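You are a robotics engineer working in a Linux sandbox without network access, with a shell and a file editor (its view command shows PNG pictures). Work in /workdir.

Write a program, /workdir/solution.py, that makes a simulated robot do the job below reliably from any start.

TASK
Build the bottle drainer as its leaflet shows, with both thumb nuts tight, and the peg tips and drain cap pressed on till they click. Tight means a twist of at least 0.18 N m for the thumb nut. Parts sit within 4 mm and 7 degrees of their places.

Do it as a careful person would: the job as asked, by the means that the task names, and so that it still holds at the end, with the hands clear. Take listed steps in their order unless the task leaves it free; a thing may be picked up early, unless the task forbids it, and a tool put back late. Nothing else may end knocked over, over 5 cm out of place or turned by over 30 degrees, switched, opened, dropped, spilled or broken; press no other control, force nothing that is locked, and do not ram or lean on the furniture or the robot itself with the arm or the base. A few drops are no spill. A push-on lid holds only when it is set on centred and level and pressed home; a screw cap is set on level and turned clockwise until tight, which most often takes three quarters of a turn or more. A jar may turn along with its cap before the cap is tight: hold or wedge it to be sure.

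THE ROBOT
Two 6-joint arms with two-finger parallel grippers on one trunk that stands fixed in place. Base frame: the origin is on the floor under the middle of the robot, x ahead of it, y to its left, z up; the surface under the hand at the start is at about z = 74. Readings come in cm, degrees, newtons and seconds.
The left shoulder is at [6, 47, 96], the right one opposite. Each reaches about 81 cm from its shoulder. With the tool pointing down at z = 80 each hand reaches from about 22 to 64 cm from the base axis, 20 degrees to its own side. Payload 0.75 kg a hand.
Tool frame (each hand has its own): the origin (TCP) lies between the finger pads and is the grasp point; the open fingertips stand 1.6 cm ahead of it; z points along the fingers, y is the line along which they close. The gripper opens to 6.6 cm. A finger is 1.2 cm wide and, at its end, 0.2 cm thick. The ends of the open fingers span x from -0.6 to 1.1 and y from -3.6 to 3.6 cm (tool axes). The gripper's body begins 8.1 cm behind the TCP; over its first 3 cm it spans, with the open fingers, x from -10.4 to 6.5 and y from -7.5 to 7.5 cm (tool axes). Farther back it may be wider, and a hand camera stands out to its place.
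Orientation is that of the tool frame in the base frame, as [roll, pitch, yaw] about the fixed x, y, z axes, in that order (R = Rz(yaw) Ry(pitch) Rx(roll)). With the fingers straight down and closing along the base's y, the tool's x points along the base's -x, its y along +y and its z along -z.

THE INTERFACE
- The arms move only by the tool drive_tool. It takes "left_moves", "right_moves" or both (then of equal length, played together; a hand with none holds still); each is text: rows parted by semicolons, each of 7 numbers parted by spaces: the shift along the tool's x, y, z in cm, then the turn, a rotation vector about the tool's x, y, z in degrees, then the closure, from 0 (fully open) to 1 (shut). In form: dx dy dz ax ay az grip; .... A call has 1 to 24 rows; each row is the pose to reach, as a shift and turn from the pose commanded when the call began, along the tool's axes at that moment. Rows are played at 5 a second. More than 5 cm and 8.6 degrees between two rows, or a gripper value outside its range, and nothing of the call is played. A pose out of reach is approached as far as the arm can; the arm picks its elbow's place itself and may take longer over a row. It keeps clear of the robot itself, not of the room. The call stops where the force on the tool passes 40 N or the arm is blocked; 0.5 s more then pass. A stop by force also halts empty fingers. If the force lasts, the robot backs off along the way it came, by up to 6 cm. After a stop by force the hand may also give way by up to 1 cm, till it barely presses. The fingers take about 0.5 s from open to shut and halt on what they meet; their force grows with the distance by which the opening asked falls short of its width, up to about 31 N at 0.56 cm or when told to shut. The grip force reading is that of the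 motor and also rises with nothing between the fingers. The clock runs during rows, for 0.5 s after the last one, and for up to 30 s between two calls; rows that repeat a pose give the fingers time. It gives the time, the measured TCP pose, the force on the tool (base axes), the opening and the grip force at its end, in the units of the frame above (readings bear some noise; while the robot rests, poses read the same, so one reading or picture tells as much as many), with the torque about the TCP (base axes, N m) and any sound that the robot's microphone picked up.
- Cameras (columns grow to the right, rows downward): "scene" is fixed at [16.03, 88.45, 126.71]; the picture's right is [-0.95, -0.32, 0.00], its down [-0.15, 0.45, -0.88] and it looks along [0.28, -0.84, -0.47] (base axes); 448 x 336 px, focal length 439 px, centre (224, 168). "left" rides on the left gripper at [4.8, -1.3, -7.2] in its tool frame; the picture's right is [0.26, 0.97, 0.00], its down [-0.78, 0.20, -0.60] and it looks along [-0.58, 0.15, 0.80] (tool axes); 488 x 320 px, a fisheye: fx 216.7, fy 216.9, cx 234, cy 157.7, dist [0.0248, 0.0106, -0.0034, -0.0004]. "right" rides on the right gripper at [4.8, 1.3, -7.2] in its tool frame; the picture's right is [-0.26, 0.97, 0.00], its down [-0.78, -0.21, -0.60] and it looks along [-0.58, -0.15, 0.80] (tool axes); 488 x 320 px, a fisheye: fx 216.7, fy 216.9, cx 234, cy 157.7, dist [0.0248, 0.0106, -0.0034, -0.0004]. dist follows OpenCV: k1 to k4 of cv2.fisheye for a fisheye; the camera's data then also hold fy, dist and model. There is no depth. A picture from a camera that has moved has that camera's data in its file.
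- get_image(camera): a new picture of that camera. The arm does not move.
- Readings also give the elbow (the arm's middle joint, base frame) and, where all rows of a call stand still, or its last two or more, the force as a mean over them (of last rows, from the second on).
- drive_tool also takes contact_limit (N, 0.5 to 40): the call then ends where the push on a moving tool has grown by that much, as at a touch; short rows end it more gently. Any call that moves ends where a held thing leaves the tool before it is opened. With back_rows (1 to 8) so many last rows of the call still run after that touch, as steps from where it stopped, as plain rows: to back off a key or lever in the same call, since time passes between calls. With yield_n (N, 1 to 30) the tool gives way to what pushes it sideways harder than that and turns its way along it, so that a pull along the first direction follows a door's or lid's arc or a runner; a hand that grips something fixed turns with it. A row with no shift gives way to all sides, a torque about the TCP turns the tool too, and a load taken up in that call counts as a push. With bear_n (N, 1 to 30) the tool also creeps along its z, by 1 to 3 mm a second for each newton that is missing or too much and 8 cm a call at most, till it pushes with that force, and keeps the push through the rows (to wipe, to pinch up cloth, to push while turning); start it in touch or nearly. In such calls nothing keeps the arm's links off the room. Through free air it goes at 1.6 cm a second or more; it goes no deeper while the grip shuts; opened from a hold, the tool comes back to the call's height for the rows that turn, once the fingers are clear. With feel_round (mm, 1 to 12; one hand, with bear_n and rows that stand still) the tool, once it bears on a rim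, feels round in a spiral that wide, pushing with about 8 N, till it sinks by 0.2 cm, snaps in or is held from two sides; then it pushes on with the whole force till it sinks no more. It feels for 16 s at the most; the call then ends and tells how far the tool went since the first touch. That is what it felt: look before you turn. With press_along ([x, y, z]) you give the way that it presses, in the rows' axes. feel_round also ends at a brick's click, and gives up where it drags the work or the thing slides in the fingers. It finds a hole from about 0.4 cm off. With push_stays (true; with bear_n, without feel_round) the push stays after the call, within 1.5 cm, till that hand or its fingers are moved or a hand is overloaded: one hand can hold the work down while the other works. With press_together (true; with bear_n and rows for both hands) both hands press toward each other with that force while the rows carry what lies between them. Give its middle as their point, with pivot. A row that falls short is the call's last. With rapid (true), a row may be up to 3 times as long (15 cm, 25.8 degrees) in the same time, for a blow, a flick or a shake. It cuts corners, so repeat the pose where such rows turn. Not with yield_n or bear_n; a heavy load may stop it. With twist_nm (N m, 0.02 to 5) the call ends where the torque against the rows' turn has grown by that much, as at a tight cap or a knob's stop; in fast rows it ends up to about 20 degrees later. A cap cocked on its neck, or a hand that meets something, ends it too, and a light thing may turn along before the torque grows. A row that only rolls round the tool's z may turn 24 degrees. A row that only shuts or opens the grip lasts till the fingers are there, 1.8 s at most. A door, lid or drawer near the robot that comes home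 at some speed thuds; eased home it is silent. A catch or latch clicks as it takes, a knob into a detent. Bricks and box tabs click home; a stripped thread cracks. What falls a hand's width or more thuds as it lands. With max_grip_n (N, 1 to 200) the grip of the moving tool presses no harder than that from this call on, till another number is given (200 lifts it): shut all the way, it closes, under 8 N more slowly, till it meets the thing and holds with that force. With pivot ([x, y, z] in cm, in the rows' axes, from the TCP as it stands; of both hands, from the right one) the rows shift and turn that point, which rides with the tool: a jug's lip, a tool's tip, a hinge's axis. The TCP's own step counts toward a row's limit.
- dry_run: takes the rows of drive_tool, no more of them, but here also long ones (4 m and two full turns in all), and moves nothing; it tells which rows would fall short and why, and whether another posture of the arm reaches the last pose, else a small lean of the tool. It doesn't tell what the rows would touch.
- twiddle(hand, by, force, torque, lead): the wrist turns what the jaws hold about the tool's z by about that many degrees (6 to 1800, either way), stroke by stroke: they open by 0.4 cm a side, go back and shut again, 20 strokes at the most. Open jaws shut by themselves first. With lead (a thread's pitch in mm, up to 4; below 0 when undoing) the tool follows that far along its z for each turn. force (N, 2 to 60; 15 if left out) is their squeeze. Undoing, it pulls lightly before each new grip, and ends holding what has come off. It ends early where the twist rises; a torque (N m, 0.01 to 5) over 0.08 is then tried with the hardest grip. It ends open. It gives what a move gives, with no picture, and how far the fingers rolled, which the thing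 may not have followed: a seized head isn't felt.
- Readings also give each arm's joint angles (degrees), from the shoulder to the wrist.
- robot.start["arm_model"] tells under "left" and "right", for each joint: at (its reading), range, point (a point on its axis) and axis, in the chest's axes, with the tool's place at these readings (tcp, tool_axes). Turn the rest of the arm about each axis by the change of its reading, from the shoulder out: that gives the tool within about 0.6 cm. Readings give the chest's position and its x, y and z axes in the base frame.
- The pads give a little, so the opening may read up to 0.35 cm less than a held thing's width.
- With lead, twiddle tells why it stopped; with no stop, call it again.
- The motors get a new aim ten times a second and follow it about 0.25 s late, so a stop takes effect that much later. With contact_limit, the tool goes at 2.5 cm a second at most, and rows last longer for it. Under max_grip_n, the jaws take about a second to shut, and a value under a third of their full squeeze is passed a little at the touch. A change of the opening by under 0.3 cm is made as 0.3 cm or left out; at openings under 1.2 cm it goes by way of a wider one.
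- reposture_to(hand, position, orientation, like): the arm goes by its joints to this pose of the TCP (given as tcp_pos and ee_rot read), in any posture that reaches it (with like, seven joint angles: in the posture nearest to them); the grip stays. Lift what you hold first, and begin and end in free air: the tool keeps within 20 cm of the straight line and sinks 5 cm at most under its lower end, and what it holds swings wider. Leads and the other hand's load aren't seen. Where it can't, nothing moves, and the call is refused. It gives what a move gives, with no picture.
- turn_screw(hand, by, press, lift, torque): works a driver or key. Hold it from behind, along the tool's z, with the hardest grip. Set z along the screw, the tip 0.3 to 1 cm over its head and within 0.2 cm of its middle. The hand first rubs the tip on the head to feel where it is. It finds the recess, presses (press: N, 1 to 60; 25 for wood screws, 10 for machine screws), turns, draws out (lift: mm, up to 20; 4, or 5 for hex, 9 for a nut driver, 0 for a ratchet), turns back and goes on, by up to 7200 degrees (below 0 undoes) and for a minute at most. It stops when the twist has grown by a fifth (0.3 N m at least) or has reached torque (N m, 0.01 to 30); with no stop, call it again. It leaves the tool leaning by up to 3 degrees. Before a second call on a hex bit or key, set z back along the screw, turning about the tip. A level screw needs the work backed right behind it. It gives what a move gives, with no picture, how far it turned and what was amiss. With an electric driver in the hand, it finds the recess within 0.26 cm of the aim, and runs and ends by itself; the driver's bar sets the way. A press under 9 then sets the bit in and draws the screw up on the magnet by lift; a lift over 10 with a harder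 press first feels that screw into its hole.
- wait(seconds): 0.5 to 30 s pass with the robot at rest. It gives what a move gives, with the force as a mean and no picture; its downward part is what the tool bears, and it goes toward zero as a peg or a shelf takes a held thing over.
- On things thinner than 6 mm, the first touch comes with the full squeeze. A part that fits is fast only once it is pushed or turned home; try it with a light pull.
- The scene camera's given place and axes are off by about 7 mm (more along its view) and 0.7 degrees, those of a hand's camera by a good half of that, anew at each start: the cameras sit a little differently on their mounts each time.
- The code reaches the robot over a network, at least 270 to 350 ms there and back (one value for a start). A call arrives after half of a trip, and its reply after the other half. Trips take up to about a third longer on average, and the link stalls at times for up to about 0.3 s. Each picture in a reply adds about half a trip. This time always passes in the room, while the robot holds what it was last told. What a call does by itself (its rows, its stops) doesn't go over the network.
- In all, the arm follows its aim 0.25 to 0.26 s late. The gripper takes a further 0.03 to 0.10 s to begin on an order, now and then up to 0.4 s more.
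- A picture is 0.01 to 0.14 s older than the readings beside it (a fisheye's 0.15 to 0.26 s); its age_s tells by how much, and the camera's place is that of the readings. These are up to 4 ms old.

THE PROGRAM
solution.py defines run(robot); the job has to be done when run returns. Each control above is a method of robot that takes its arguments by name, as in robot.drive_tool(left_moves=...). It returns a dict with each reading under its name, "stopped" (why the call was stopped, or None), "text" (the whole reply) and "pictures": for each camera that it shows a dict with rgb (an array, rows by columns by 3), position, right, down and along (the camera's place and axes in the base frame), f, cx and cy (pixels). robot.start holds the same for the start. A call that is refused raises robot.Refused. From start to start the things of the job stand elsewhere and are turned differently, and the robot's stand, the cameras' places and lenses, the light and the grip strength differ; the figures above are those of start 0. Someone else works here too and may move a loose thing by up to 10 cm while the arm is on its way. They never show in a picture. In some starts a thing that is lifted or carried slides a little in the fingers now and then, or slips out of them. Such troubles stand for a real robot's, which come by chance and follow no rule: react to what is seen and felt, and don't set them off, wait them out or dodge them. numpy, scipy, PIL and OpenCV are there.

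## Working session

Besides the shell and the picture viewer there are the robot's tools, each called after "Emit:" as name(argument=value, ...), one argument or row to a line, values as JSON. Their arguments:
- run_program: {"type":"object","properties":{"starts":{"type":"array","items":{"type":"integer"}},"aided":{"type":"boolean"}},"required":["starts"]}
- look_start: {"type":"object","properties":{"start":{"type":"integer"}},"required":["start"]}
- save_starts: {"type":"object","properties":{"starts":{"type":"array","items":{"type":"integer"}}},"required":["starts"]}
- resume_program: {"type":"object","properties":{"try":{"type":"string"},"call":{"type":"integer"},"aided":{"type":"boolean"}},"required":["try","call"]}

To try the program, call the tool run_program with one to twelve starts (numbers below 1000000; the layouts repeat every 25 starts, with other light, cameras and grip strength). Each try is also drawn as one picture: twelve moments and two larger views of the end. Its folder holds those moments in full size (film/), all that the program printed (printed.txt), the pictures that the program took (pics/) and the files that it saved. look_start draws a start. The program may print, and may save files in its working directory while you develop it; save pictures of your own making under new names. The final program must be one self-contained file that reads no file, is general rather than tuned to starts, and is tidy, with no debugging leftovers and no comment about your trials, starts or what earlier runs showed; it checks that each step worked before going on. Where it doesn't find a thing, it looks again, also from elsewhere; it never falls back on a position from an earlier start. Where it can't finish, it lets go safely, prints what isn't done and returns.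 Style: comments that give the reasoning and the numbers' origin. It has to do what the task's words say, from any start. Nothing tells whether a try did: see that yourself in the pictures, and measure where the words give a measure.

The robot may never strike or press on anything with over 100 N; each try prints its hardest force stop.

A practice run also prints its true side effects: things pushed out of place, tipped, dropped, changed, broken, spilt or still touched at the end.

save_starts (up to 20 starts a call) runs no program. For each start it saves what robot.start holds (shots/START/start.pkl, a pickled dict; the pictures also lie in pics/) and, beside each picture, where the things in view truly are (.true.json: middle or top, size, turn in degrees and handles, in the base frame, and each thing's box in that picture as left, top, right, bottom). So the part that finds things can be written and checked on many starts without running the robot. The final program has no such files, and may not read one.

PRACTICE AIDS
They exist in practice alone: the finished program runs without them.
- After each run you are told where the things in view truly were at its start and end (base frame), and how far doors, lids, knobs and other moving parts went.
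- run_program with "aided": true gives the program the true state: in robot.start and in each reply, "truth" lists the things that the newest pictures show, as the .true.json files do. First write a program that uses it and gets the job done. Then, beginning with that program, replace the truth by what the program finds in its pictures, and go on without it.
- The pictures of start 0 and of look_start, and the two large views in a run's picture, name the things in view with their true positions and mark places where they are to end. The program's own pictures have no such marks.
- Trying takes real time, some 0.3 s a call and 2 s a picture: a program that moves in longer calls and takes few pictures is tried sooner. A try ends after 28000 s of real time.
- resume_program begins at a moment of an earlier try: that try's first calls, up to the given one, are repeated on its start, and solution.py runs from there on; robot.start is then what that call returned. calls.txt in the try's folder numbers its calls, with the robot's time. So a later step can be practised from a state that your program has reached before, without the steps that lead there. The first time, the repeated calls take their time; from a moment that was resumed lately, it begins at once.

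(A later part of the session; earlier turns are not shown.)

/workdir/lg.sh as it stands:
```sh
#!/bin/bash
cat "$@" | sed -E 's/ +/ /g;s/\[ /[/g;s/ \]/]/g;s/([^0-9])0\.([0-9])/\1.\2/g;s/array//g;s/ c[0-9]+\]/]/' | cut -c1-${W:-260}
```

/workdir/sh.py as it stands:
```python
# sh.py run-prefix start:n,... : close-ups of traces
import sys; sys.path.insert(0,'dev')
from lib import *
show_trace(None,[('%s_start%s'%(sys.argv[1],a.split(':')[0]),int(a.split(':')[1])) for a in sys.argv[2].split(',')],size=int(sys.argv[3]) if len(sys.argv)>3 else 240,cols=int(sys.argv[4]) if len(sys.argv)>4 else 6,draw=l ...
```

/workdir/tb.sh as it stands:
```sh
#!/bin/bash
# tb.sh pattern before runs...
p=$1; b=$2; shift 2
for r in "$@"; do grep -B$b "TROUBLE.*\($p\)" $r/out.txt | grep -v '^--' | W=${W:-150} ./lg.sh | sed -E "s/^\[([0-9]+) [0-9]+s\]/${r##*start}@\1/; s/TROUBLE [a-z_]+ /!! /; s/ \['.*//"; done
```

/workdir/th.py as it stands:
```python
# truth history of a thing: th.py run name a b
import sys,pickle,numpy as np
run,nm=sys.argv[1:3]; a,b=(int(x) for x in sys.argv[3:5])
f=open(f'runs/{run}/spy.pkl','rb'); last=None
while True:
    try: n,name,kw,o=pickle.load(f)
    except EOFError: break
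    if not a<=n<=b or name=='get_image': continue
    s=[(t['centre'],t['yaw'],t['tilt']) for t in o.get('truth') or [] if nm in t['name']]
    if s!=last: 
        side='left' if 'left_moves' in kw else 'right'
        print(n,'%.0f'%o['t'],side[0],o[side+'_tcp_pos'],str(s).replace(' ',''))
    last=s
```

Emit:
run_program(
  starts=[69,70,71,72,73,74,85,90,1001,1007,1013,1019],
  aided=true,
)

```text
start 69: the program ran to its end; ended at 3446 s after 1367 calls; force stops 0; side effects: none; picture: runs/017_start69/film.png
truly, at the start (base frame, cm): drainer base middle [54.7, 15.3, 76.2], turned -87.0 degrees; saucer hoop middle [58.2, 49.0, 78.9], turned 5.0 degrees; bottle peg middle [48.4, -12.1, 80.8], turned -68.0 degrees; saucer hoop middle [58.6, 44.8, 78.9], turned 5.0 degrees; bottle peg middle [50.6, -17.7, 80.8], turned -68.0 degrees; saucer hoop middle [58.9, 40.6, 78.9], turned 5.0 degrees; bottle peg middle [53.9, -9.8, 80.8], turned -68.0 degrees; saucer hoop middle [59.4, 35.4, 78.9], turned 5.0 degrees; bottle peg middle [56.2, -15.4, 80.8], turned -68.0 degrees; square post middle [59.5, -7.6, 82.9], turned -68.0 degrees; square post middle [61.7, -13.1, 82.9], turned -68.0 degrees; cross bar middle [36.3, 10.7, 74.5], turned -96.0 degrees; cutlery box middle [44.1, 37.0, 77.6], turned -88.0 degrees; cutlery divider middle [35.9, 44.7, 79.0], turned -107.0 degrees; peg tip middle [44.2, 49.4, 75.1], turned -72.0 degrees; peg tip middle [70.1, 27.1, 75.1], turned 0.0 degrees
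truly, at the end (base frame, cm): drainer base middle [52.9, 15.4, 76.2], turned -89.0 degrees; saucer hoop middle [50.3, 18.5, 79.5], turned 1.0 degrees; bottle peg middle [53.4, 14.2, 81.4], turned 1.0 degrees; saucer hoop middle [50.2, 21.9, 79.5], turned 1.0 degrees; bottle peg middle [46.9, 14.0, 81.4], turned 3.0 degrees; saucer hoop middle [50.1, 25.1, 79.5], turned 1.0 degrees; bottle peg middle [53.6, 9.2, 81.4], turned -10.0 degrees; saucer hoop middle [50.0, 28.7, 79.5], turned 1.0 degrees; bottle peg middle [47.1, 9.1, 81.4], turned 4.0 degrees; square post middle [60.0, 27.6, 83.5], turned -1.0 degrees; square post middle [60.6, 3.6, 83.5], turned 88.0 degrees; cross bar middle [60.4, 15.6, 90.5], turned -88.0 degrees; cutlery box middle [52.6, 3.1, 78.6], turned 92.0 degrees; cutlery divider middle [52.6, 3.1, 79.9], turned 92.0 degrees; peg tip middle [53.6, 9.2, 87.9], turned 140.0 degrees; peg tip middle [70.1, 27.1, 75.1], turned 0.0 degrees
Trying again: the thumb nut did not enter its seat
Trying again: the thumb nut did not enter its seat
Trying again: the thumb nut did not enter its seat
Trying again: no free way for the left arm
Trying again: no free way for the left arm
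Trying again: no free way for the left arm
Trying again: no free way for the left arm
20 T 4703 cpu 118 mem 225

start 70: the program ran to its end; ended at 3555 s after 1471 calls; force stops 0; side effects: none; picture: runs/017_start70/film.png
truly, at the start (base frame, cm): drainer base middle [61.8, 10.3, 76.2], turned -94.0 degrees; saucer hoop middle [62.5, 45.1, 78.9], turned 5.0 degrees; bottle peg middle [49.6, -11.7, 80.8], turned -99.0 degrees; saucer hoop middle [62.8, 41.0, 78.9], turned 5.0 degrees; bottle peg middle [48.7, -17.6, 80.8], turned -99.0 degrees; saucer hoop middle [63.2, 36.8, 78.9], turned 5.0 degrees; bottle peg middle [55.5, -12.6, 80.8], turned -99.0 degrees; saucer hoop middle [63.6, 31.5, 78.9], turned 5.0 degrees; bottle peg middle [54.6, -18.5, 80.8], turned -99.0 degrees; square post middle [61.5, -13.5, 82.9], turned -99.0 degrees; square post middle [60.6, -19.4, 82.9], turned -99.0 degrees; cross bar middle [38.2, 10.5, 74.5], turned -90.0 degrees; cutlery box middle [50.9, 31.8, 77.6], turned -84.0 degrees; cutlery divider middle [51.5, 43.7, 79.0], turned -79.0 degrees; peg tip middle [37.1, -6.2, 75.1], turned -142.0 degrees; peg tip middle [50.1, 37.7, 75.1], turned 171.0 degrees
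truly, at the end (base frame, cm): drainer base middle [53.7, 10.4, 76.2], turned -91.0 degrees; saucer hoop middle [51.3, 13.9, 79.5], turned -1.0 degrees; bottle peg middle [54.2, 9.2, 81.4], turned -54.0 degrees; saucer hoop middle [51.3, 17.4, 79.5], turned -1.0 degrees; bottle peg middle [54.1, 4.2, 81.4], turned -33.0 degrees; saucer hoop middle [51.3, 20.4, 79.5], turned -1.0 degrees; bottle peg middle [47.7, 4.3, 81.4], turned -44.0 degrees; saucer hoop middle [51.4, 24.2, 79.5], turned -1.0 degrees; bottle peg middle [47.7, 9.3, 81.4], turned -122.0 degrees; square post middle [61.3, 22.3, 83.5], turned -1.0 degrees; square post middle [61.0, -1.7, 83.5], turned 177.0 degrees; cross bar middle [58.3, 10.6, 75.5], turned -90.0 degrees; cutlery box middle [53.0, -1.7, 78.6], turned -91.0 degrees; cutlery divider middle [53.0, -1.7, 79.9], turned -91.0 degrees; peg tip middle [47.7, 9.3, 87.9], turned -129.0 degrees; peg tip middle [47.6, 4.3, 87.9], turned 36.0 degrees
Trying again: the cross bar did not enter its seat
Trying again: the cross bar does not sit in its place
Trying again: the cross bar is not where it was
Trying again: no cross bar was found
Giving up: no cross bar was found
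20 T 4530 cpu 124 mem 224

start 71: the program ran to its end; ended at 2725 s after 1155 calls; force stops 0; side effects: none; picture: runs/017_start71/film.png
truly, at the start (base frame, cm): drainer base middle [62.1, -7.3, 76.2], turned -95.0 degrees; saucer hoop middle [63.1, 27.5, 78.9], turned 15.0 degrees; bottle peg middle [55.9, -33.7, 80.8], turned -84.0 degrees; saucer hoop middle [64.2, 23.4, 78.9], turned 15.0 degrees; bottle peg middle [56.5, -39.7, 80.8], turned -84.0 degrees; saucer hoop middle [65.2, 19.4, 78.9], turned 15.0 degrees; bottle peg middle [61.8, -33.1, 80.8], turned -84.0 degrees; saucer hoop middle [66.6, 14.3, 78.9], turned 15.0 degrees; bottle peg middle [62.5, -39.1, 80.8], turned -84.0 degrees; square post middle [67.8, -32.5, 82.9], turned -84.0 degrees; square post middle [68.4, -38.4, 82.9], turned -84.0 degrees; cross bar middle [35.0, -2.1, 74.5], turned 97.0 degrees; cutlery box middle [43.2, 14.7, 77.6], turned -157.0 degrees; cutlery divider middle [51.4, 27.6, 79.0], turned -88.0 degrees; peg tip middle [51.7, 19.2, 75.1], turned 155.0 degrees; peg tip middle [38.5, 26.3, 75.1], turned 106.0 degrees
truly, at the end (base frame, cm): drainer base middle [51.4, -7.0, 76.2], turned -94.0 degrees; saucer hoop middle [49.2, -3.3, 79.5], turned -4.0 degrees; bottle peg middle [51.5, -13.2, 81.4], turned -5.0 degrees; saucer hoop middle [49.4, 0.1, 79.5], turned -4.0 degrees; bottle peg middle [51.9, -8.2, 81.4], turned -109.0 degrees; saucer hoop middle [49.6, 3.4, 79.5], turned -4.0 degrees; bottle peg middle [45.1, -12.8, 81.4], turned -19.0 degrees; saucer hoop middle [49.9, 6.9, 79.5], turned -4.0 degrees; bottle peg middle [45.4, -7.8, 81.4], turned -125.0 degrees; square post middle [59.6, 4.5, 83.5], turned 84.0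 degrees; square post middle [58.0, -19.5, 83.5], turned -97.0 degrees; cross bar middle [58.8, -7.6, 90.5], turned 86.0 degrees; cutlery box middle [50.1, -19.2, 78.6], turned 86.0 degrees; cutlery divider middle [50.1, -19.1, 79.9], turned 87.0 degrees; peg tip middle [45.1, -12.8, 87.9], turned 74.0 degrees; peg tip middle [45.4, -7.8, 87.9], turned 11.0 degrees
21 T 3823 cpu 90 mem 222

start 72: the program ran to its end; ended at 2483 s after 1033 calls; force stops 0; side effects: none; picture: runs/017_start72/film.png
truly, at the start (base frame, cm): drainer base middle [48.5, 9.5, 76.2], turned -90.0 degrees; saucer hoop middle [53.1, 43.4, 78.9], turned -2.0 degrees; bottle peg middle [46.9, -13.7, 80.8], turned -80.0 degrees; saucer hoop middle [53.0, 39.2, 78.9], turned -2.0 degrees; bottle peg middle [47.9, -19.7, 80.8], turned -80.0 degrees; saucer hoop middle [52.8, 35.0, 78.9], turned -2.0 degrees; bottle peg middle [52.8, -12.7, 80.8], turned -80.0 degrees; saucer hoop middle [52.6, 29.7, 78.9], turned -2.0 degrees; bottle peg middle [53.8, -18.6, 80.8], turned -80.0 degrees; square post middle [58.7, -11.7, 82.9], turned -80.0 degrees; square post middle [59.7, -17.6, 82.9], turned -80.0 degrees; cross bar middle [29.4, 6.9, 74.5], turned -113.0 degrees; cutlery box middle [31.6, 28.4, 77.6], turned -96.0 degrees; cutlery divider middle [30.0, 41.9, 79.0], turned -91.0 degrees; peg tip middle [39.7, 38.2, 75.1], turned 119.0 degrees; peg tip middle [41.9, 32.5, 75.1], turned 52.0 degrees
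truly, at the end (base frame, cm): drainer base middle [48.5, 9.5, 76.2], turned -90.0 degrees; saucer hoop middle [46.0, 12.5, 79.5], turned 0.0 degrees; bottle peg middle [49.0, 8.3, 81.4], turned -13.0 degrees; saucer hoop middle [46.0, 15.9, 79.5], turned 0.0 degrees; bottle peg middle [42.5, 8.3, 81.4], turned 0.0 degrees; saucer hoop middle [46.0, 19.7, 79.5], turned 0.0 degrees; bottle peg middle [42.5, 3.3, 81.4], turned -60.0 degrees; saucer hoop middle [45.9, 23.0, 79.5], turned 0.0 degrees; bottle peg middle [49.0, 3.3, 81.4], turned -104.0 degrees; square post middle [55.9, 21.5, 83.5], turned 86.0 degrees; square post middle [55.9, -2.5, 83.5], turned -93.0 degrees; cross bar middle [55.9, 9.6, 90.5], turned -90.0 degrees; cutlery box middle [48.0, -2.7, 78.6], turned 90.0 degrees; cutlery divider middle [48.0, -2.8, 79.9], turned 91.0 degrees; peg tip middle [42.5, 3.3, 87.9], turned -31.0 degrees; peg tip middle [49.0, 8.3, 87.9], turned 142.0 degrees
21 T 3545 cpu 89 mem 235

start 73: the program ran to its end; ended at 2952 s after 1206 calls; force stops 0; side effects: none; picture: runs/017_start73/film.png
truly, at the start (base frame, cm): drainer base middle [53.5, -5.5, 76.2], turned -90.0 degrees; saucer hoop middle [53.8, 28.5, 78.9], turned -3.0 degrees; bottle peg middle [48.5, -28.4, 80.8], turned -92.0 degrees; saucer hoop middle [53.6, 24.3, 78.9], turned -3.0 degrees; bottle peg middle [48.3, -34.4, 80.8], turned -92.0 degrees; saucer hoop middle [53.4, 20.1, 78.9], turned -3.0 degrees; bottle peg middle [54.5, -28.5, 80.8], turned -92.0 degrees; saucer hoop middle [53.1, 14.9, 78.9], turned -3.0 degrees; bottle peg middle [54.3, -34.5, 80.8], turned -92.0 degrees; square post middle [60.5, -28.7, 82.9], turned -92.0 degrees; square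 post middle [60.3, -34.7, 82.9], turned -92.0 degrees; cross bar middle [34.4, -3.2, 74.5], turned -98.0 degrees; cutlery box middle [33.2, 23.8, 77.6], turned 23.0 degrees; cutlery divider middle [41.8, 21.3, 79.0], turned -80.0 degrees; peg tip middle [66.4, 11.3, 75.1], turned 89.0 degrees; peg tip middle [40.6, 14.2, 75.1], turned 162.0 degrees
truly, at the end (base frame, cm): drainer base middle [50.7, -6.1, 76.2], turned -88.0 degrees; saucer hoop middle [48.0, 0.8, 79.5], turned 2.0 degrees; bottle peg middle [51.2, -7.3, 81.4], turned -12.0 degrees; saucer hoop middle [47.9, 3.8, 79.5], turned 2.0 degrees; bottle peg middle [51.4, -12.2, 81.4], turned -46.0 degrees; saucer hoop middle [47.8, 7.0, 79.5], turned 2.0 degrees; bottle peg middle [44.8, -12.4, 81.4], turned -30.0 degrees; saucer hoop middle [48.0, -2.6, 79.5], turned 2.0 degrees; bottle peg middle [44.7, -7.5, 81.4], turned -133.0 degrees; square post middle [57.7, 6.1, 83.5], turned -2.0 degrees; square post middle [58.4, -17.9, 83.5], turned -91.0 degrees; cross bar middle [58.1, -6.0, 90.5], turned -88.0 degrees; cutlery box middle [50.6, -18.2, 78.6], turned -88.0 degrees; cutlery divider middle [50.7, -18.2, 79.9], turned 92.0 degrees; peg tip middle [44.7, -7.5, 87.9], turned 91.0 degrees; peg tip middle [51.2, -7.3, 87.9], turned 105.0 degrees
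Trying again: the cross bar does not sit in its place
Trying again: the thumb nut is not where it was
21 T 4004 cpu 96 mem 224

start 74: the program ran to its end; ended at 2600 s after 1083 calls; force stops 0; side effects: none; picture: runs/017_start74/film.png
truly, at the start (base frame, cm): drainer base middle [50.7, 13.1, 76.2], turned -88.0 degrees; saucer hoop middle [58.3, 48.0, 78.9], turned -12.0 degrees; bottle peg middle [39.4, -9.8, 80.8], turned -104.0 degrees; saucer hoop middle [57.4, 43.9, 78.9], turned -12.0 degrees; bottle peg middle [38.0, -15.6, 80.8], turned -104.0 degrees; saucer hoop middle [56.5, 39.8, 78.9], turned -12.0 degrees; bottle peg middle [45.2, -11.2, 80.8], turned -104.0 degrees; saucer hoop middle [55.3, 34.6, 78.9], turned -12.0 degrees; bottle peg middle [43.8, -17.1, 80.8], turned -104.0 degrees; square post middle [51.0, -12.6, 82.9], turned -104.0 degrees; square post middle [49.6, -18.5, 82.9], turned -104.0 degrees; cross bar middle [25.1, 22.1, 74.5], turned 92.0 degrees; cutlery box middle [39.1, 34.6, 77.6], turned -77.0 degrees; cutlery divider middle [36.9, 49.0, 79.0], turned -85.0 degrees; peg tip middle [38.8, 42.0, 75.1], turned -65.0 degrees; peg tip middle [27.5, 40.8, 75.1], turned -36.0 degrees
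truly, at the end (base frame, cm): drainer base middle [39.7, 11.7, 76.2], turned -87.0 degrees; saucer hoop middle [37.0, 17.9, 79.5], turned 3.0 degrees; bottle peg middle [40.3, 10.5, 81.4], turned -27.0 degrees; saucer hoop middle [36.8, 21.4, 79.5], turned 3.0 degrees; bottle peg middle [33.8, 10.2, 81.4], turned -15.0 degrees; saucer hoop middle [36.7, 24.9, 79.5], turned 3.0 degrees; bottle peg middle [34.0, 5.2, 81.4], turned -74.0 degrees; saucer hoop middle [37.1, 14.7, 79.5], turned 3.0 degrees; bottle peg middle [40.5, 5.5, 81.4], turned -165.0 degrees; square post middle [46.6, 24.0, 83.5], turned -91.0 degrees; square post middle [47.7, 0.0, 83.5], turned -1.0 degrees; cross bar middle [47.1, 12.0, 90.5], turned -87.0 degrees; cutlery box middle [39.7, -0.5, 78.6], turned -88.0 degrees; cutlery divider middle [39.8, -0.6, 79.9], turned -88.0 degrees; peg tip middle [40.5, 5.5, 87.9], turned 116.0 degrees; peg tip middle [33.8, 10.2, 87.9], turned 86.0 degrees
Trying again: the left arm was stopped: out of reach
21 T 3578 cpu 109 mem 304

start 85: the program ran to its end; ended at 2686 s after 1128 calls; force stops 0; side effects: none; picture: runs/017_start85/film.png
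truly, at the start (base frame, cm): drainer base middle [55.8, 3.7, 76.2], turned -86.0 degrees; saucer hoop middle [61.8, 39.9, 78.9], turned -5.0 degrees; bottle peg middle [54.5, -21.7, 80.8], turned -85.0 degrees; saucer hoop middle [61.4, 35.7, 78.9], turned -5.0 degrees; bottle peg middle [55.0, -27.7, 80.8], turned -85.0 degrees; saucer hoop middle [61.1, 31.5, 78.9], turned -5.0 degrees; bottle peg middle [60.5, -21.1, 80.8], turned -85.0 degrees; saucer hoop middle [60.6, 26.3, 78.9], turned -5.0 degrees; bottle peg middle [61.0, -27.1, 80.8], turned -85.0 degrees; square post middle [66.4, -20.6, 82.9], turned -85.0 degrees; square post middle [67.0, -26.6, 82.9], turned -85.0 degrees; cross bar middle [32.5, 4.5, 74.5], turned -90.0 degrees; cutlery box middle [38.3, 12.9, 77.6], turned 180.0 degrees; cutlery divider middle [34.8, 24.8, 79.0], turned -86.0 degrees; peg tip middle [37.9, 37.9, 75.1], turned 39.0 degrees; peg tip middle [47.2, 25.2, 75.1], turned -141.0 degrees
truly, at the end (base frame, cm): drainer base middle [48.7, 1.7, 76.2], turned -88.0 degrees; saucer hoop middle [46.0, 4.8, 79.5], turned 2.0 degrees; bottle peg middle [49.4, -4.5, 81.4], turned -72.0 degrees; saucer hoop middle [46.0, 8.6, 79.5], turned 2.0 degrees; bottle peg middle [49.3, 0.5, 81.4], turned -122.0 degrees; saucer hoop middle [45.8, 11.5, 79.5], turned 2.0 degrees; bottle peg middle [42.9, -4.7, 81.4], turned -32.0 degrees; saucer hoop middle [45.8, 15.1, 79.5], turned 2.0 degrees; bottle peg middle [42.7, 0.3, 81.4], turned -86.0 degrees; square post middle [55.7, 14.0, 83.5], turned 89.0 degrees; square post middle [56.5, -10.0, 83.5], turned -92.0 degrees; cross bar middle [56.1, 2.0, 90.5], turned -88.0 degrees; cutlery box middle [48.7, -10.5, 78.6], turned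 92.0 degrees; cutlery divider middle [48.7, -10.4, 79.9], turned -88.0 degrees; peg tip middle [42.7, 0.3, 87.9], turned -107.0 degrees; peg tip middle [49.3, 0.5, 87.9], turned -81.0 degrees
21 T 3806 cpu 89 mem 225

start 90: the program ran to its end; ended at 2281 s after 1019 calls; force stops 0; side effects: none; picture: runs/017_start90/film.png
truly, at the start (base frame, cm): drainer base middle [48.5, 4.5, 76.2], turned -90.0 degrees; saucer hoop middle [58.0, 39.5, 78.9], turned 2.0 degrees; bottle peg middle [52.2, -21.1, 80.8], turned -93.0 degrees; saucer hoop middle [58.1, 35.3, 78.9], turned 2.0 degrees; bottle peg middle [51.9, -27.1, 80.8], turned -93.0 degrees; saucer hoop middle [58.2, 31.1, 78.9], turned 2.0 degrees; bottle peg middle [58.2, -21.4, 80.8], turned -93.0 degrees; saucer hoop middle [58.4, 25.8, 78.9], turned 2.0 degrees; bottle peg middle [57.9, -27.4, 80.8], turned -93.0 degrees; square post middle [64.2, -21.7, 82.9], turned -93.0 degrees; square post middle [63.9, -27.7, 82.9], turned -93.0 degrees; cross bar middle [27.1, 3.5, 74.5], turned -96.0 degrees; cutlery box middle [29.8, 22.2, 77.6], turned 86.0 degrees; cutlery divider middle [42.0, 30.1, 79.0], turned -106.0 degrees; peg tip middle [36.7, 38.2, 75.1], turned -10.0 degrees; peg tip middle [41.0, -18.8, 75.1], turned 56.0 degrees
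truly, at the end (base frame, cm): drainer base middle [43.0, 3.4, 76.2], turned -92.0 degrees; saucer hoop middle [40.5, 6.6, 79.5], turned -2.0 degrees; bottle peg middle [37.0, 2.3, 81.4], turned -46.0 degrees; saucer hoop middle [40.7, 9.8, 79.5], turned -2.0 degrees; bottle peg middle [43.4, 2.1, 81.4], turned -92.0 degrees; saucer hoop middle [40.8, 13.2, 79.5], turned -2.0 degrees; bottle peg middle [36.8, -2.6, 81.4], turned -34.0 degrees; saucer hoop middle [40.9, 16.6, 79.5], turned -2.0 degrees; bottle peg middle [43.3, -2.9, 81.4], turned -121.0 degrees; square post middle [50.7, 15.1, 83.5], turned -5.0 degrees; square post middle [50.0, -8.9, 83.5], turned -95.0 degrees; cross bar middle [50.4, 3.0, 90.5], turned -92.0 degrees; cutlery box middle [42.2, -8.9, 78.6], turned 88.0 degrees; cutlery divider middle [42.2, -8.9, 79.9], turned 89.0 degrees; peg tip middle [43.4, 2.1, 87.9], turned -163.0 degrees; peg tip middle [43.3, -2.9, 87.9], turned -66.0 degrees
21 T 3252 cpu 98 mem 222

start 1001: the program ran to its end; ended at 1222 s after 465 calls; force stops 0; side effects: none; picture: runs/017_start1001/film.png
truly, at the start (base frame, cm): drainer base middle [56.9, 7.3, 76.2], turned -88.0 degrees; saucer hoop middle [61.4, 40.9, 78.9], turned -1.0 degrees; bottle peg middle [50.8, -14.4, 80.8], turned -85.0 degrees; saucer hoop middle [61.3, 36.7, 78.9], turned -1.0 degrees; bottle peg middle [51.3, -20.3, 80.8], turned -85.0 degrees; saucer hoop middle [61.2, 32.5, 78.9], turned -1.0 degrees; bottle peg middle [56.8, -13.9, 80.8], turned -85.0 degrees; saucer hoop middle [61.1, 27.2, 78.9], turned -1.0 degrees; bottle peg middle [57.3, -19.8, 80.8], turned -85.0 degrees; square post middle [62.8, -13.3, 82.9], turned -85.0 degrees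; square post middle [63.3, -19.3, 82.9], turned -85.0 degrees; cross bar middle [33.7, 14.5, 74.5], turned -97.0 degrees; cutlery box middle [31.8, 35.7, 77.6], turned -57.0 degrees; cutlery divider middle [42.5, 30.1, 79.0], turned -114.0 degrees; peg tip middle [34.2, -4.6, 75.1], turned 95.0 degrees; peg tip middle [49.2, 28.6, 75.1], turned -131.0 degrees
truly, at the end (base frame, cm): drainer base middle [56.9, 7.3, 76.2], turned -88.0 degrees; saucer hoop middle [66.4, 13.2, 76.3], turned -88.0 degrees; bottle peg middle [35.7, -12.1, 74.6], turned -85.0 degrees; saucer hoop middle [56.3, 3.4, 77.0], turned -37.0 degrees; bottle peg middle [44.9, -26.5, 74.6], turned -14.0 degrees; saucer hoop middle [61.1, 32.4, 78.9], turned -1.0 degrees; bottle peg middle [56.7, -13.9, 80.8], turned -85.0 degrees; saucer hoop middle [65.3, 26.7, 76.3], turned -66.0 degrees; bottle peg middle [57.2, -19.9, 80.8], turned -85.0 degrees; square post middle [62.1, -7.7, 77.3], turned 20.0 degrees; square post middle [44.7, -6.4, 75.9], turned 57.0 degrees; cross bar middle [33.9, 14.7, 74.5], turned -99.0 degrees; cutlery box middle [30.0, 42.6, 76.6], turned 79.0 degrees; cutlery divider middle [53.2, 15.1, 76.3], turned -178.0 degrees; peg tip middle [36.5, -19.2, 75.1], turned 76.0 degrees; peg tip middle [53.3, 7.7, 75.9], turned 121.0 degrees

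start 1007: the program ran to its end; ended at 1138 s after 427 calls; force stops 0; side effects: drainer tip0 on the floor; picture: runs/017_start1007/film.png
truly, at the start (base frame, cm): drainer base middle [50.3, 3.4, 76.2], turned -97.0 degrees; saucer hoop middle [54.7, 40.0, 78.9], turned 1.0 degrees; bottle peg middle [54.6, -21.7, 80.8], turned -86.0 degrees; saucer hoop middle [54.7, 35.8, 78.9], turned 1.0 degrees; bottle peg middle [55.0, -27.7, 80.8], turned -86.0 degrees; saucer hoop middle [54.8, 31.6, 78.9], turned 1.0 degrees; bottle peg middle [60.6, -21.3, 80.8], turned -86.0 degrees; saucer hoop middle [54.8, 26.4, 78.9], turned 1.0 degrees; bottle peg middle [61.0, -27.3, 80.8], turned -86.0 degrees; square post middle [66.6, -20.9, 82.9], turned -86.0 degrees; square post middle [67.0, -26.9, 82.9], turned -86.0 degrees; cross bar middle [33.6, 9.0, 74.5], turned -88.0 degrees; cutlery box middle [33.3, 32.3, 77.6], turned -108.0 degrees; cutlery divider middle [44.1, 30.9, 79.0], turned -88.0 degrees; peg tip middle [28.0, 15.4, 75.1], turned 99.0 degrees; peg tip middle [29.3, 21.6, 75.1], turned -68.0 degrees
truly, at the end (base frame, cm): drainer base middle [50.3, 3.4, 76.2], turned -97.0 degrees; saucer hoop middle [43.6, 30.0, 74.5], turned -82.0 degrees; bottle peg middle [42.4, -0.8, 76.2], turned 131.0 degrees; saucer hoop middle [43.5, 1.5, 78.0], turned -111.0 degrees; bottle peg middle [56.9, -13.5, 76.6], turned 29.0 degrees; saucer hoop middle [54.6, 31.7, 78.9], turned 1.0 degrees; bottle peg middle [60.4, -21.4, 80.8], turned -86.0 degrees; saucer hoop middle [66.6, 22.6, 74.5], turned 22.0 degrees; bottle peg middle [60.7, -27.3, 80.8], turned -96.0 degrees; square post middle [61.9, -9.4, 74.6], turned -174.0 degrees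; square post middle [56.6, -25.6, 77.4], turned 94.0 degrees; cross bar middle [34.5, 9.0, 74.5], turned -86.0 degrees; cutlery box middle [49.5, 12.9, 78.8], turned 173.0 degrees; cutlery divider middle [37.3, 17.6, 74.8], turned -179.0 degrees; peg tip middle [19.7, 31.2, 0.9], turned -126.0 degrees; peg tip middle [42.7, 6.8, 75.9], turned -53.0 degrees

start 1013: the program ran to its end; ended at 1208 s after 458 calls; force stops 0; side effects: filter sediment tipped; filter sediment was pushed out of place; picture: runs/017_start1013/film.png
truly, at the start (base frame, cm): drainer base middle [52.1, 7.8, 76.2], turned -90.0 degrees; saucer hoop middle [51.7, 44.9, 78.9], turned 2.0 degrees; bottle peg middle [43.4, -17.8, 80.8], turned -77.0 degrees; saucer hoop middle [51.9, 40.7, 78.9], turned 2.0 degrees; bottle peg middle [44.7, -23.7, 80.8], turned -77.0 degrees; saucer hoop middle [52.0, 36.5, 78.9], turned 2.0 degrees; bottle peg middle [49.2, -16.5, 80.8], turned -77.0 degrees; saucer hoop middle [52.2, 31.2, 78.9], turned 2.0 degrees; bottle peg middle [50.5, -22.4, 80.8], turned -77.0 degrees; square post middle [55.1, -15.2, 82.9], turned -77.0 degrees; square post middle [56.4, -21.1, 82.9], turned -77.0 degrees; cross bar middle [28.9, 8.3, 74.5], turned -91.0 degrees; cutlery box middle [34.3, 28.4, 77.6], turned 66.0 degrees; cutlery divider middle [37.7, 37.6, 79.0], turned -68.0 degrees; peg tip middle [26.1, 26.6, 75.1], turned 110.0 degrees; peg tip middle [30.1, 38.5, 75.1], turned 174.0 degrees
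truly, at the end (base frame, cm): drainer base middle [52.1, 7.8, 76.2], turned -90.0 degrees; saucer hoop middle [43.4, 30.0, 75.8], turned 52.0 degrees; bottle peg middle [45.5, 3.6, 76.2], turned 85.0 degrees; saucer hoop middle [51.4, 40.7, 76.5], turned -4.0 degrees; bottle peg middle [49.3, -20.9, 77.4], turned 118.0 degrees; saucer hoop middle [51.9, 35.4, 78.9], turned 2.0 degrees; bottle peg middle [48.5, -16.4, 80.9], turned -77.0 degrees; saucer hoop middle [50.8, 31.1, 76.4], turned 1.0 degrees; bottle peg middle [50.1, -22.6, 80.8], turned -77.0 degrees; square post middle [45.3, -20.6, 77.4], turned 52.0 degrees; square post middle [49.8, -32.2, 74.6], turned -68.0 degrees; cross bar middle [50.7, 8.3, 76.9], turned -94.0 degrees; cutlery box middle [32.6, 29.1, 77.6], turned 81.0 degrees; cutlery divider middle [39.7, 15.3, 75.4], turned -180.0 degrees; peg tip middle [35.9, 20.7, 75.1], turned 159.0 degrees; peg tip middle [30.1, 38.5, 75.1], turned 174.0 degrees

start 1019: the program ran to its end; ended at 1214 s after 466 calls; force stops 0; side effects: none; picture: runs/017_start1019/film.png
truly, at the start (base frame, cm): drainer base middle [54.7, 15.3, 76.2], turned -87.0 degrees; saucer hoop middle [58.2, 49.0, 78.9], turned 5.0 degrees; bottle peg middle [48.4, -12.1, 80.8], turned -68.0 degrees; saucer hoop middle [58.6, 44.8, 78.9], turned 5.0 degrees; bottle peg middle [50.6, -17.7, 80.8], turned -68.0 degrees; saucer hoop middle [58.9, 40.6, 78.9], turned 5.0 degrees; bottle peg middle [53.9, -9.8, 80.8], turned -68.0 degrees; saucer hoop middle [59.4, 35.4, 78.9], turned 5.0 degrees; bottle peg middle [56.2, -15.4, 80.8], turned -68.0 degrees; square post middle [59.5, -7.6, 82.9], turned -68.0 degrees; square post middle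 [61.7, -13.1, 82.9], turned -68.0 degrees; cross bar middle [36.3, 10.7, 74.5], turned -96.0 degrees; cutlery box middle [44.1, 37.0, 77.6], turned -88.0 degrees; cutlery divider middle [35.9, 44.7, 79.0], turned -107.0 degrees; peg tip middle [44.2, 49.4, 75.1], turned -72.0 degrees; peg tip middle [70.1, 27.1, 75.1], turned 0.0 degrees
truly, at the end (base frame, cm): drainer base middle [54.7, 15.3, 76.2], turned -87.0 degrees; saucer hoop middle [46.8, 37.8, 74.5], turned -69.0 degrees; bottle peg middle [38.6, 3.6, 74.6], turned 151.0 degrees; saucer hoop middle [51.3, 36.3, 75.8], turned -33.0 degrees; bottle peg middle [49.7, -14.5, 77.4], turned 57.0 degrees; saucer hoop middle [58.9, 40.6, 78.9], turned 5.0 degrees; bottle peg middle [53.8, -9.9, 80.8], turned -68.0 degrees; saucer hoop middle [55.1, 27.2, 75.8], turned 73.0 degrees; bottle peg middle [56.1, -15.5, 80.8], turned -68.0 degrees; square post middle [42.2, 3.5, 74.6], turned 170.0 degrees; square post middle [39.5, 9.1, 74.6], turned -23.0 degrees; cross bar middle [53.4, 14.7, 80.6], turned -111.0 degrees; cutlery box middle [55.4, 26.8, 80.4], turned -73.0 degrees; cutlery divider middle [28.1, 43.6, 74.2], turned 7.0 degrees; peg tip middle [48.6, 44.7, 74.9], turned -7.0 degrees; peg tip middle [70.1, 27.1, 75.1], turned 0.0 degrees
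```

```bash
cd /workdir; for s in 70 73; do awk '/===== cross bar/{p=1} /===== cutlery|TIGHT/{p=0} p' runs/017_start$s/out.txt | grep -v "twists" | head -42 | W=190 ./lg.sh | sed -E "s/^\[([0-9]+) [0-9]+s\]/$s@\1/; s/cross bar //; s/share //; s/base //; s/\['.*//"; done
```

```text
70@205 ===== L50 3.95
70@208 #21 take [50] .58 off [-.03 -.02 -.01 -0. 0. -.29]
70@211 gripped 1.48 [.02 .02 -.05]
70@218 #22 sight [67, 77] .80:.02 .69:.04 2 .58 unsure .063 off [.09 .32 -.46 1.53 -.51 -.16]
70@221 in [-0. -.09 1.29] entry 2.00 [.08 .08 .39] [.04 .06 .43]
70@223 press 7 [.11 -.09 .81]
70@227 #23 sight [51, 75] .82:.03 .71:.03 2 .45 unsure .063 off [.18 .15 .09 1.01 3.98 .93]
70@230 in [.23 -.12 1.49] entry 2.00 [-.04 .02 .19] [.01 0. .41]
70@234 #24 sight [43, 73] .66:.06 .71:.02 2 .36 unsure .065 off [.04 -.04 .27 .22 .49 -.18]
70@237 in [.11 -.11 1.77] entry 2.00 [.03 -.01 .86] [-.08 .08 -.08]
70@241 #25 sight [46, 76] .68:.13 .75:.02 2 .40 unsure .066 off [-.08 .06 -.06 .12 -.16 -.56]
70@244 in [-0. -.14 1.69] entry 2.00 [.15 -0. .83] [-.02 .06 -.04]
70@245 TROUBLE fit the did not enter its seat 
70@256 looked again [61.19 10.67 90.] []
70@256 ===== L50 2.09
70@262 #26 sight [46, 66] .57:.12 .77:.07 2 .35 unsure .085 off [-.2 .13 -.04 -.55 2.62 -.95]
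70@265 in [.13 .03 1.52] entry 2.00 [.08 -.04 .67] [0. .12 .03]
70@269 #27 sight [47, 71] .52:.03 .59:.05 2 .30 unsure .108 off [-.08 .17 .39 -.04 1.53 1.64]
70@272 #28 sight [47, 71, 63] .52:.03 .59:.06 .79:.04 3 .41 unsure .074 off [.3 .4 .43 1.19 1.65 3.79]
70@275 in [.08 .04 .87] entry 2.00 [.01 -.04 1.1] [-.04 0. .3]
70@277 press 7 [-.17 -.32 -1.45]
70@282 #29 done [-100, 68] .12 [-0. .09 .1] true None
70@287 #30 done [57, 76] .09 [-.01 -.1 .36] true None
70@287 TROUBLE fit the does not sit in its place 
70@305 looked again [61.19 10.81 90.] []
70@305 ===== R20+L60 8.34
70@308 #31 take [-100] .05 off [-.05 -.06 -0. 0. 0. -1.22]
70@308 TROUBLE fit the is not where it was 
70@328 looked again [61.62 -23.91 74.] 
70@359 looked again [61.62 -23.91 74.] 
70@359 TROUBLE fit no was found 
70@377 looked again [61.62 -23.91 74.] 
70@408 looked again [61.62 -23.91 74.] 
70@408 TROUBLE fit no was found 
70@425 looked again [61.62 -23.91 74.] 
70@456 looked again [61.62 -23.91 74.] 
70@456 ===== thumb nut R5+L20 2.30
70@458 #32 take thumb nut [-100] .74 off [.1 -.13 -0. -0. 0. -0.]
70@461 gripped 2.64 [.07 -.01 -.15]
70@470 #33 take thumb nut [57] .76 off [.08 -.43 -0. -0. 0. 0.]
70@473 gripped 2.66 [.15 .01 -.02]
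70@480 #34 sight thumb nut [75, 68] .82:.04 .68:.02 2 .74 unsure .062 off [.09 .01 .01 .09 .21 -0.]
73@189 ===== R50 3.85
73@192 #16 take [34] .65 off [.19 .07 -.04 -0. -0. -.22]
73@195 gripped 1.50 [-.03 .07 .05]
73@202 #17 sight [77, 84] .84:.00 .81:.02 2 .73 unsure .069 off [.42 -.22 -.24 .52 .33 -.42]
73@205 in [.09 .07 1.64] entry 2.00 [-.07 .1 .07] [.03 -.08 .16]
73@209 #18 sight [82, 87] .80:.04 .84:.02 2 .48 unsure .078 off [-.06 .34 .25 -1.3 -.31 1.41]
73@212 in [.01 .07 1.26] entry 2.00 [.14 -.03 .84] [-.11 .07 .04]
73@214 press 7 [.03 -.04 .56]
73@218 press 14 [.1 .16 .66]
73@223 #19 done [87, 80] .63 [.01 -.14 .9] true (([.57, .19, 1.]), 5)
73@227 #20 done [75, 80] .60 [-.18 -.2 .84] true (([.55, .2 , 1.]), 5)
73@227 TROUBLE fit the does not sit in its place 
73@246 looked again [58.46 -5.5 90.] []
73@246 ===== R50 4.00
73@248 #21 take [77] .62 off [-.08 .62 -.01 -0. -0. 3.21]
73@251 gripped 1.50 [.05 .15 -.07]
73@258 #22 sight [78, -100] .84:.01 .80:.27 2 .69 unsure .058 off [.05 -.07 .38 .43 -4.41 .76]
73@261 in [-.04 -.05 .64] entry 2.00 [.14 .07 .47] [.01 .05 .41]
73@263 press 7 [.03 .13 -.27]
73@268 #23 done [-100, 73] .55 [.22 0. -.15] true (([.13, .01, -0.]), 0)
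73@268 ===== thumb nut R10+L30 2.85
73@270 #24 take thumb nut [53] .86 off [.02 .04 .01 -0. -0. 0.]
73@273 gripped 2.56 [.12 -.04 -.09]
73@282 #25 take thumb nut [54] .00 off [0. .02 0. -0. 0. -0.]
73@282 TROUBLE fit the thumb nut is not where it was 
73@299 looked again [34.15 1.83 74.] []
73@299 ===== thumb nut L30 2.18
73@302 #26 take thumb nut [61] .74 off [-.01 -.05 .01 0. 0. 0.]
73@305 gripped 2.59 [.01 -.07 -.03]
73@311 #27 sight thumb nut [74, -100] .73:.08 .86:.13 2 .64 unsure .055 off [-.13 0. .08 .27 -.47 0.]
73@314 in [.27 -.13 .55] entry 1.05 [-.07 0. .82] [.08 -.04 .21]
73@319 #28 nut thumb nut [-100] .86 [-.14 -.03 .6] 0 [58.08 6.41]
73@330 #29 nut thumb nut [-100] .80 [-.05 .03 .58] 0 [58.08 6.41]
73@342 #30 nut thumb nut [-100] .63 [-.01 .03 .58] 100 [58.08 6.41]
73@354 #31 nut thumb nut [-100] .70 [-.37 -.02 .57] 200 [58.08 6.41]
73@366 #32 nut thumb nut [-100] .64 [-.34 -.08 .54] 300 [58.08 6.41]
73@378 #33 nut thumb nut [-100] .73 [-.34 -.07 .51] 400 [58.08 6.41]
73@390 #34 nut thumb nut [-100] .68 [-.36 -.09 .5] 500 [58.08 6.41]
73@402 #35 nut thumb nut [-100] .63 [-.36 -.08 .48] 600 [58.08 6.41]
73@414 #36 nut thumb nut [-100] .69 [-.26 -.01 .44] 700 [58.08 6.41]
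73@426 #37 nut thumb nut [-100] .66 [-.07 .02 .39] 800 [58.08 6.41]
73@438 #38 nut thumb nut [-100] .65 [-.06 .04 .36] 900 [58.08 6.41]
```

```bash
cd /workdir && grep -n "=====\|TROUBLE" runs/017_start69/out.txt | W=150 ./lg.sh | sed -E 's/ [0-9]+s\]/]/' | tr '\n' ';'; echo; W=200 ./tb.sh "out of reach" 4 runs/017_start74
```

```text
6:[94] ===== drain cap R20 1.51;15:[120] ===== square post L65 4.01;25:[151] ===== square post R45+L55 6.02;43:[213] ===== cross bar L40 2.56;50:[235] ===== thumb nut L15 1.31;86:[452] ===== thumb nut L40 2.38;97:[488] TROUBLE fit the thumb nut did not enter its seat ['fit', 'insert', 'enter'];99:[499] ===== thumb nut L40 1.40;108:[529] TROUBLE fit the thumb nut did not enter its seat ['fit', 'insert', 'enter'];110:[552] ===== thumb nut L50 3.13;121:[590] TROUBLE fit the thumb nut did not enter its seat ['fit', 'insert', 'enter'];123:[614] ===== thumb nut L40 3.46;191:[945] ===== cutlery box L25 1.64;198:[969] ===== divider L30 2.03;205:[992] ===== saucer hoop L5 .66;212:[1015] ===== saucer hoop L5 .84;219:[1037] ===== saucer hoop L5 .72;226:[1059] ===== saucer hoop L30 1.56;234:[1081] ===== bottle peg L45 2.09;250:[1126] ===== bottle peg L50 2.53;278:[1196] ===== bottle peg R50 2.41;286:[1221] ===== bottle peg R40 1.75;296:[1252] ===== peg tip L15 1.20;303:[1273] ===== peg tip L10 1.12;311:[1294] ===== peg tip L35 2.11;319:[1316] ===== peg tip L25 3.42;320:[1319] TROUBLE fit no free way for the left arm ['fit', 'fetch', 'take', 'travel', 'travel'];322:[1335] ===== peg tip L25+L0 2.71;323:[1335] TROUBLE fit no free way for the left arm ['fit', 'fetch', 'take', 'travel'];325:[1351] ===== peg tip L25 3.27;326:[1351] TROUBLE fit no free way for the left arm ['fit', 'fetch', 'take', 'travel'];328:[1367] ===== peg tip L25+L0 3.60;329:[1367] TROUBLE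 fit no free way for the left arm ['fit', 'fetch', 'take', 'travel'];345: if NTROUBLE[0] > 6 or SPY.t > 3600: raise Enough();
74@231 #18 done square post base [59, 79] share .78 [0. -0. -.09] true (([-.01, .2 , -0.]), 0)
74@231 ===== cross bar L35 3.55
74@234 #19 take cross bar base [49] share .84 off [-.04 -0. -.02 0. -0. -.34]
74@236 ! ["left hand out of reach, approached as far as the arm can: row 5 (row 5: the arm would meet the robot's body; short by .3 cm and .0 degrees)"]
74@236 !! the left arm was stopped: out of reach
```

```bash
cd /workdir && python sh.py 017 70:22,70:23,70:25,70:28 440 3 && python th.py 017_start70 'cross bar' 210 282 | cut -c1-110; python th.py 017_start73 'cross bar' 194 224 | cut -c1-110
```

```text
210 511 l [39.7, 15.92, 76.43] [([38.2,10.5,74.5],-90.0,0)]
211 512 l [39.73, 15.89, 76.45] [([38.2,10.4,74.5],-90.0,0)]
212 516 l [39.67, 15.82, 83.21] [([38.2,10.5,81.1],-90.0,0)]
213 522 r [32.86, -50.4, 106.19] [([38.1,10.5,81.1],-90.0,0)]
214 526 l [61.7, 15.76, 98.61] [([61.2,10.4,95.8],-90.0,0)]
215 528 l [61.88, 15.84, 96.07] [([61.3,10.4,93.3],-90.0,0)]
217 534 r [53.05, 2.82, 97.64] [([61.3,10.5,93.1],-90.0,0)]
219 537 l [61.6, 15.97, 96.25] [([61.0,10.6,93.4],-90.0,2)]
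220 538 l [61.55, 15.95, 96.29] [([61.0,10.6,93.5],-90.0,1)]
221 541 l [61.57, 15.83, 95.11] [([60.9,10.5,92.3],-90.0,1)]
222 543 l [61.72, 15.79, 94.59] [([61.0,10.4,91.5],-90.0,5)]
223 545 l [61.53, 15.83, 94.61] [([60.8,10.5,91.5],-90.0,5)]
224 548 l [61.53, 16.02, 96.98] [([60.9,10.7,93.9],-90.0,5)]
228 554 l [61.42, 16.25, 96.02] [([60.6,10.7,93.2],-91.0,2)]
229 555 l [61.46, 16.23, 96.24] [([60.7,10.7,93.4],-91.0,2)]
230 558 l [61.69, 16.15, 95.26] [([60.9,10.6,92.5],-91.0,1)]
231 560 l [61.49, 16.29, 96.31] [([60.7,10.8,93.5],-90.0,2)]
233 563 r [53.04, 3.16, 97.6] [([60.8,10.8,93.7],-90.0,2)]
235 565 l [61.63, 16.27, 96.43] [([60.9,10.7,93.7],-90.0,2)]
236 567 l [61.57, 16.37, 95.48] [([60.8,10.8,92.7],-90.0,3)]
237 570 l [61.76, 16.24, 95.26] [([60.9,10.6,92.5],-90.0,2)]
238 572 l [61.56, 16.4, 96.22] [([60.8,10.9,93.4],-91.0,3)]
240 574 r [53.04, 3.13, 97.43] [([60.8,10.9,93.6],-91.0,2)]
242 576 l [61.78, 16.29, 96.46] [([61.1,10.8,93.7],-90.0,2)]
243 578 l [61.66, 16.34, 95.6] [([60.9,10.8,92.8],-90.0,3)]
244 581 l [61.7, 16.2, 95.25] [([60.9,10.6,92.5],-90.0,2)]
245 584 l [61.72, 15.85, 98.36] [([61.2,10.5,95.3],-91.0,4)]
247 591 l [33.31, 49.21, 106.46] [([34.6,49.7,101.6],0.0,57)]
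248 592 r [53.13, 3.25, 97.53] [([34.5,49.8,101.6],0.0,57)]
249 597 r [32.97, -50.31, 106.09] [([34.4,49.8,101.5],0.0,57)]
250 602 r [45.78, 0.52, 97.97] [([34.3,49.8,101.5],0.0,57)]
252 606 r [47.66, 5.26, 98.2] [([34.2,49.8,101.5],0.0,57)]
254 610 r [56.69, -8.6, 97.8] [([34.2,49.9,101.5],0.0,57)]
256 616 r [32.97, -50.58, 106.06] [([34.2,49.9,101.6],0.0,57)]
257 621 l [61.49, 16.3, 99.95] [([60.9,10.7,96.6],-90.0,7)]
258 624 l [61.47, 16.18, 96.02] [([60.7,10.6,93.0],-90.0,4)]
260 630 r [56.69, -36.7, 103.82] [([60.7,10.5,93.0],-90.0,4)]
263 639 l [61.49, 15.99, 96.39] [([60.7,10.2,93.6],-89.0,2)]
264 641 l [61.44, 16.15, 95.75] [([60.7,10.4,92.9],-89.0,2)]
265 643 l [61.57, 16.08, 95.2] [([60.8,10.3,92.3],-89.0,2)]
266 645 l [61.47, 16.15, 96.24] [([60.7,10.4,93.3],-89.0,3)]
268 649 r [50.24, 5.71, 94.99] [([60.8,10.4,93.5],-89.0,3)]
270 654 r [52.2, 4.44, 96.55] [([60.8,10.4,93.8],-89.0,2)]
271 658 r [52.19, 4.86, 98.44] [([60.8,10.4,94.0],-89.0,2)]
273 661 l [60.97, 16.31, 96.42] [([59.9,10.5,93.6],-93.0,3)]
274 663 l [60.97, 16.35, 95.63] [([59.8,10.6,92.8],-93.0,3)]
275 666 l [61.12, 16.39, 94.19] [([59.9,10.7,90.6],-94.0,10)]
276 668 l [61.13, 16.42, 93.26] [([59.9,10.9,89.2],-94.0,16)]
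277 669 l [60.83, 16.49, 91.91] [([59.4,11.2,87.3],-95.0,25)]
278 671 l [61.11, 16.46, 92.03] [([59.8,11.2,87.4],-94.0,25)]
279 672 l [61.22, 16.39, 92.31] [([58.4,10.8,75.5],-89.0,0)]
194 472 r [33.4, -7.38, 75.92] [([34.4,-3.2,74.5],-98.0,0)]
195 473 r [33.48, -7.37, 75.97] [([34.5,-3.2,74.5],-98.0,0)]
196 476 r [33.37, -7.36, 82.37] [([34.4,-3.1,81.1],-98.0,0)]
197 482 l [33.19, 49.85, 106.22] [([34.3,-3.2,81.1],-98.0,0)]
198 486 r [58.11, -10.55, 98.1] [([58.0,-6.2,97.2],-88.0,0)]
199 490 r [58.16, -10.59, 94.67] [([58.1,-6.2,93.8],-88.0,1)]
201 496 l [49.35, -0.59, 97.73] [([58.1,-6.2,93.6],-88.0,1)]
203 499 r [57.81, -10.75, 93.89] [([57.8,-6.4,93.1],-88.0,1)]
204 500 r [57.9, -10.93, 93.97] [([57.8,-6.6,93.1],-88.0,0)]
205 503 r [57.9, -10.8, 93.37] [([57.9,-6.4,92.5],-88.0,1)]
206 505 r [57.86, -10.94, 94.58] [([57.8,-6.6,93.7],-88.0,1)]
208 507 l [49.11, -0.5, 97.02] [([57.8,-6.6,93.8],-88.0,1)]
210 510 r [58.31, -10.84, 94.34] [([58.3,-6.4,93.4],-89.0,1)]
211 512 r [58.05, -10.74, 93.55] [([58.1,-6.4,92.7],-89.0,1)]
212 515 r [58.17, -10.74, 92.75] [([58.2,-6.3,92.0],-89.0,2)]
213 517 r [58.25, -10.72, 92.01] [([58.4,-6.3,91.5],-89.0,5)]
214 519 r [58.17, -10.79, 92.02] [([58.3,-6.4,91.5],-90.0,5)]
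215 520 r [58.15, -10.81, 92.05] [([58.2,-6.4,91.5],-90.0,5)]
216 522 r [58.16, -10.76, 92.1] [([58.3,-6.4,91.5],-89.0,5)]
217 524 r [58.17, -10.76, 92.11] [([58.2,-6.4,91.5],-89.0,5)]
218 525 r [58.01, -10.73, 92.12] [([58.0,-6.3,91.5],-89.0,5)]
219 527 r [58.25, -10.79, 92.53] [([58.3,-6.4,91.9],-89.0,4)]
220 528 r [58.25, -10.79, 92.58] [([58.3,-6.4,91.5],-89.0,5)]
```

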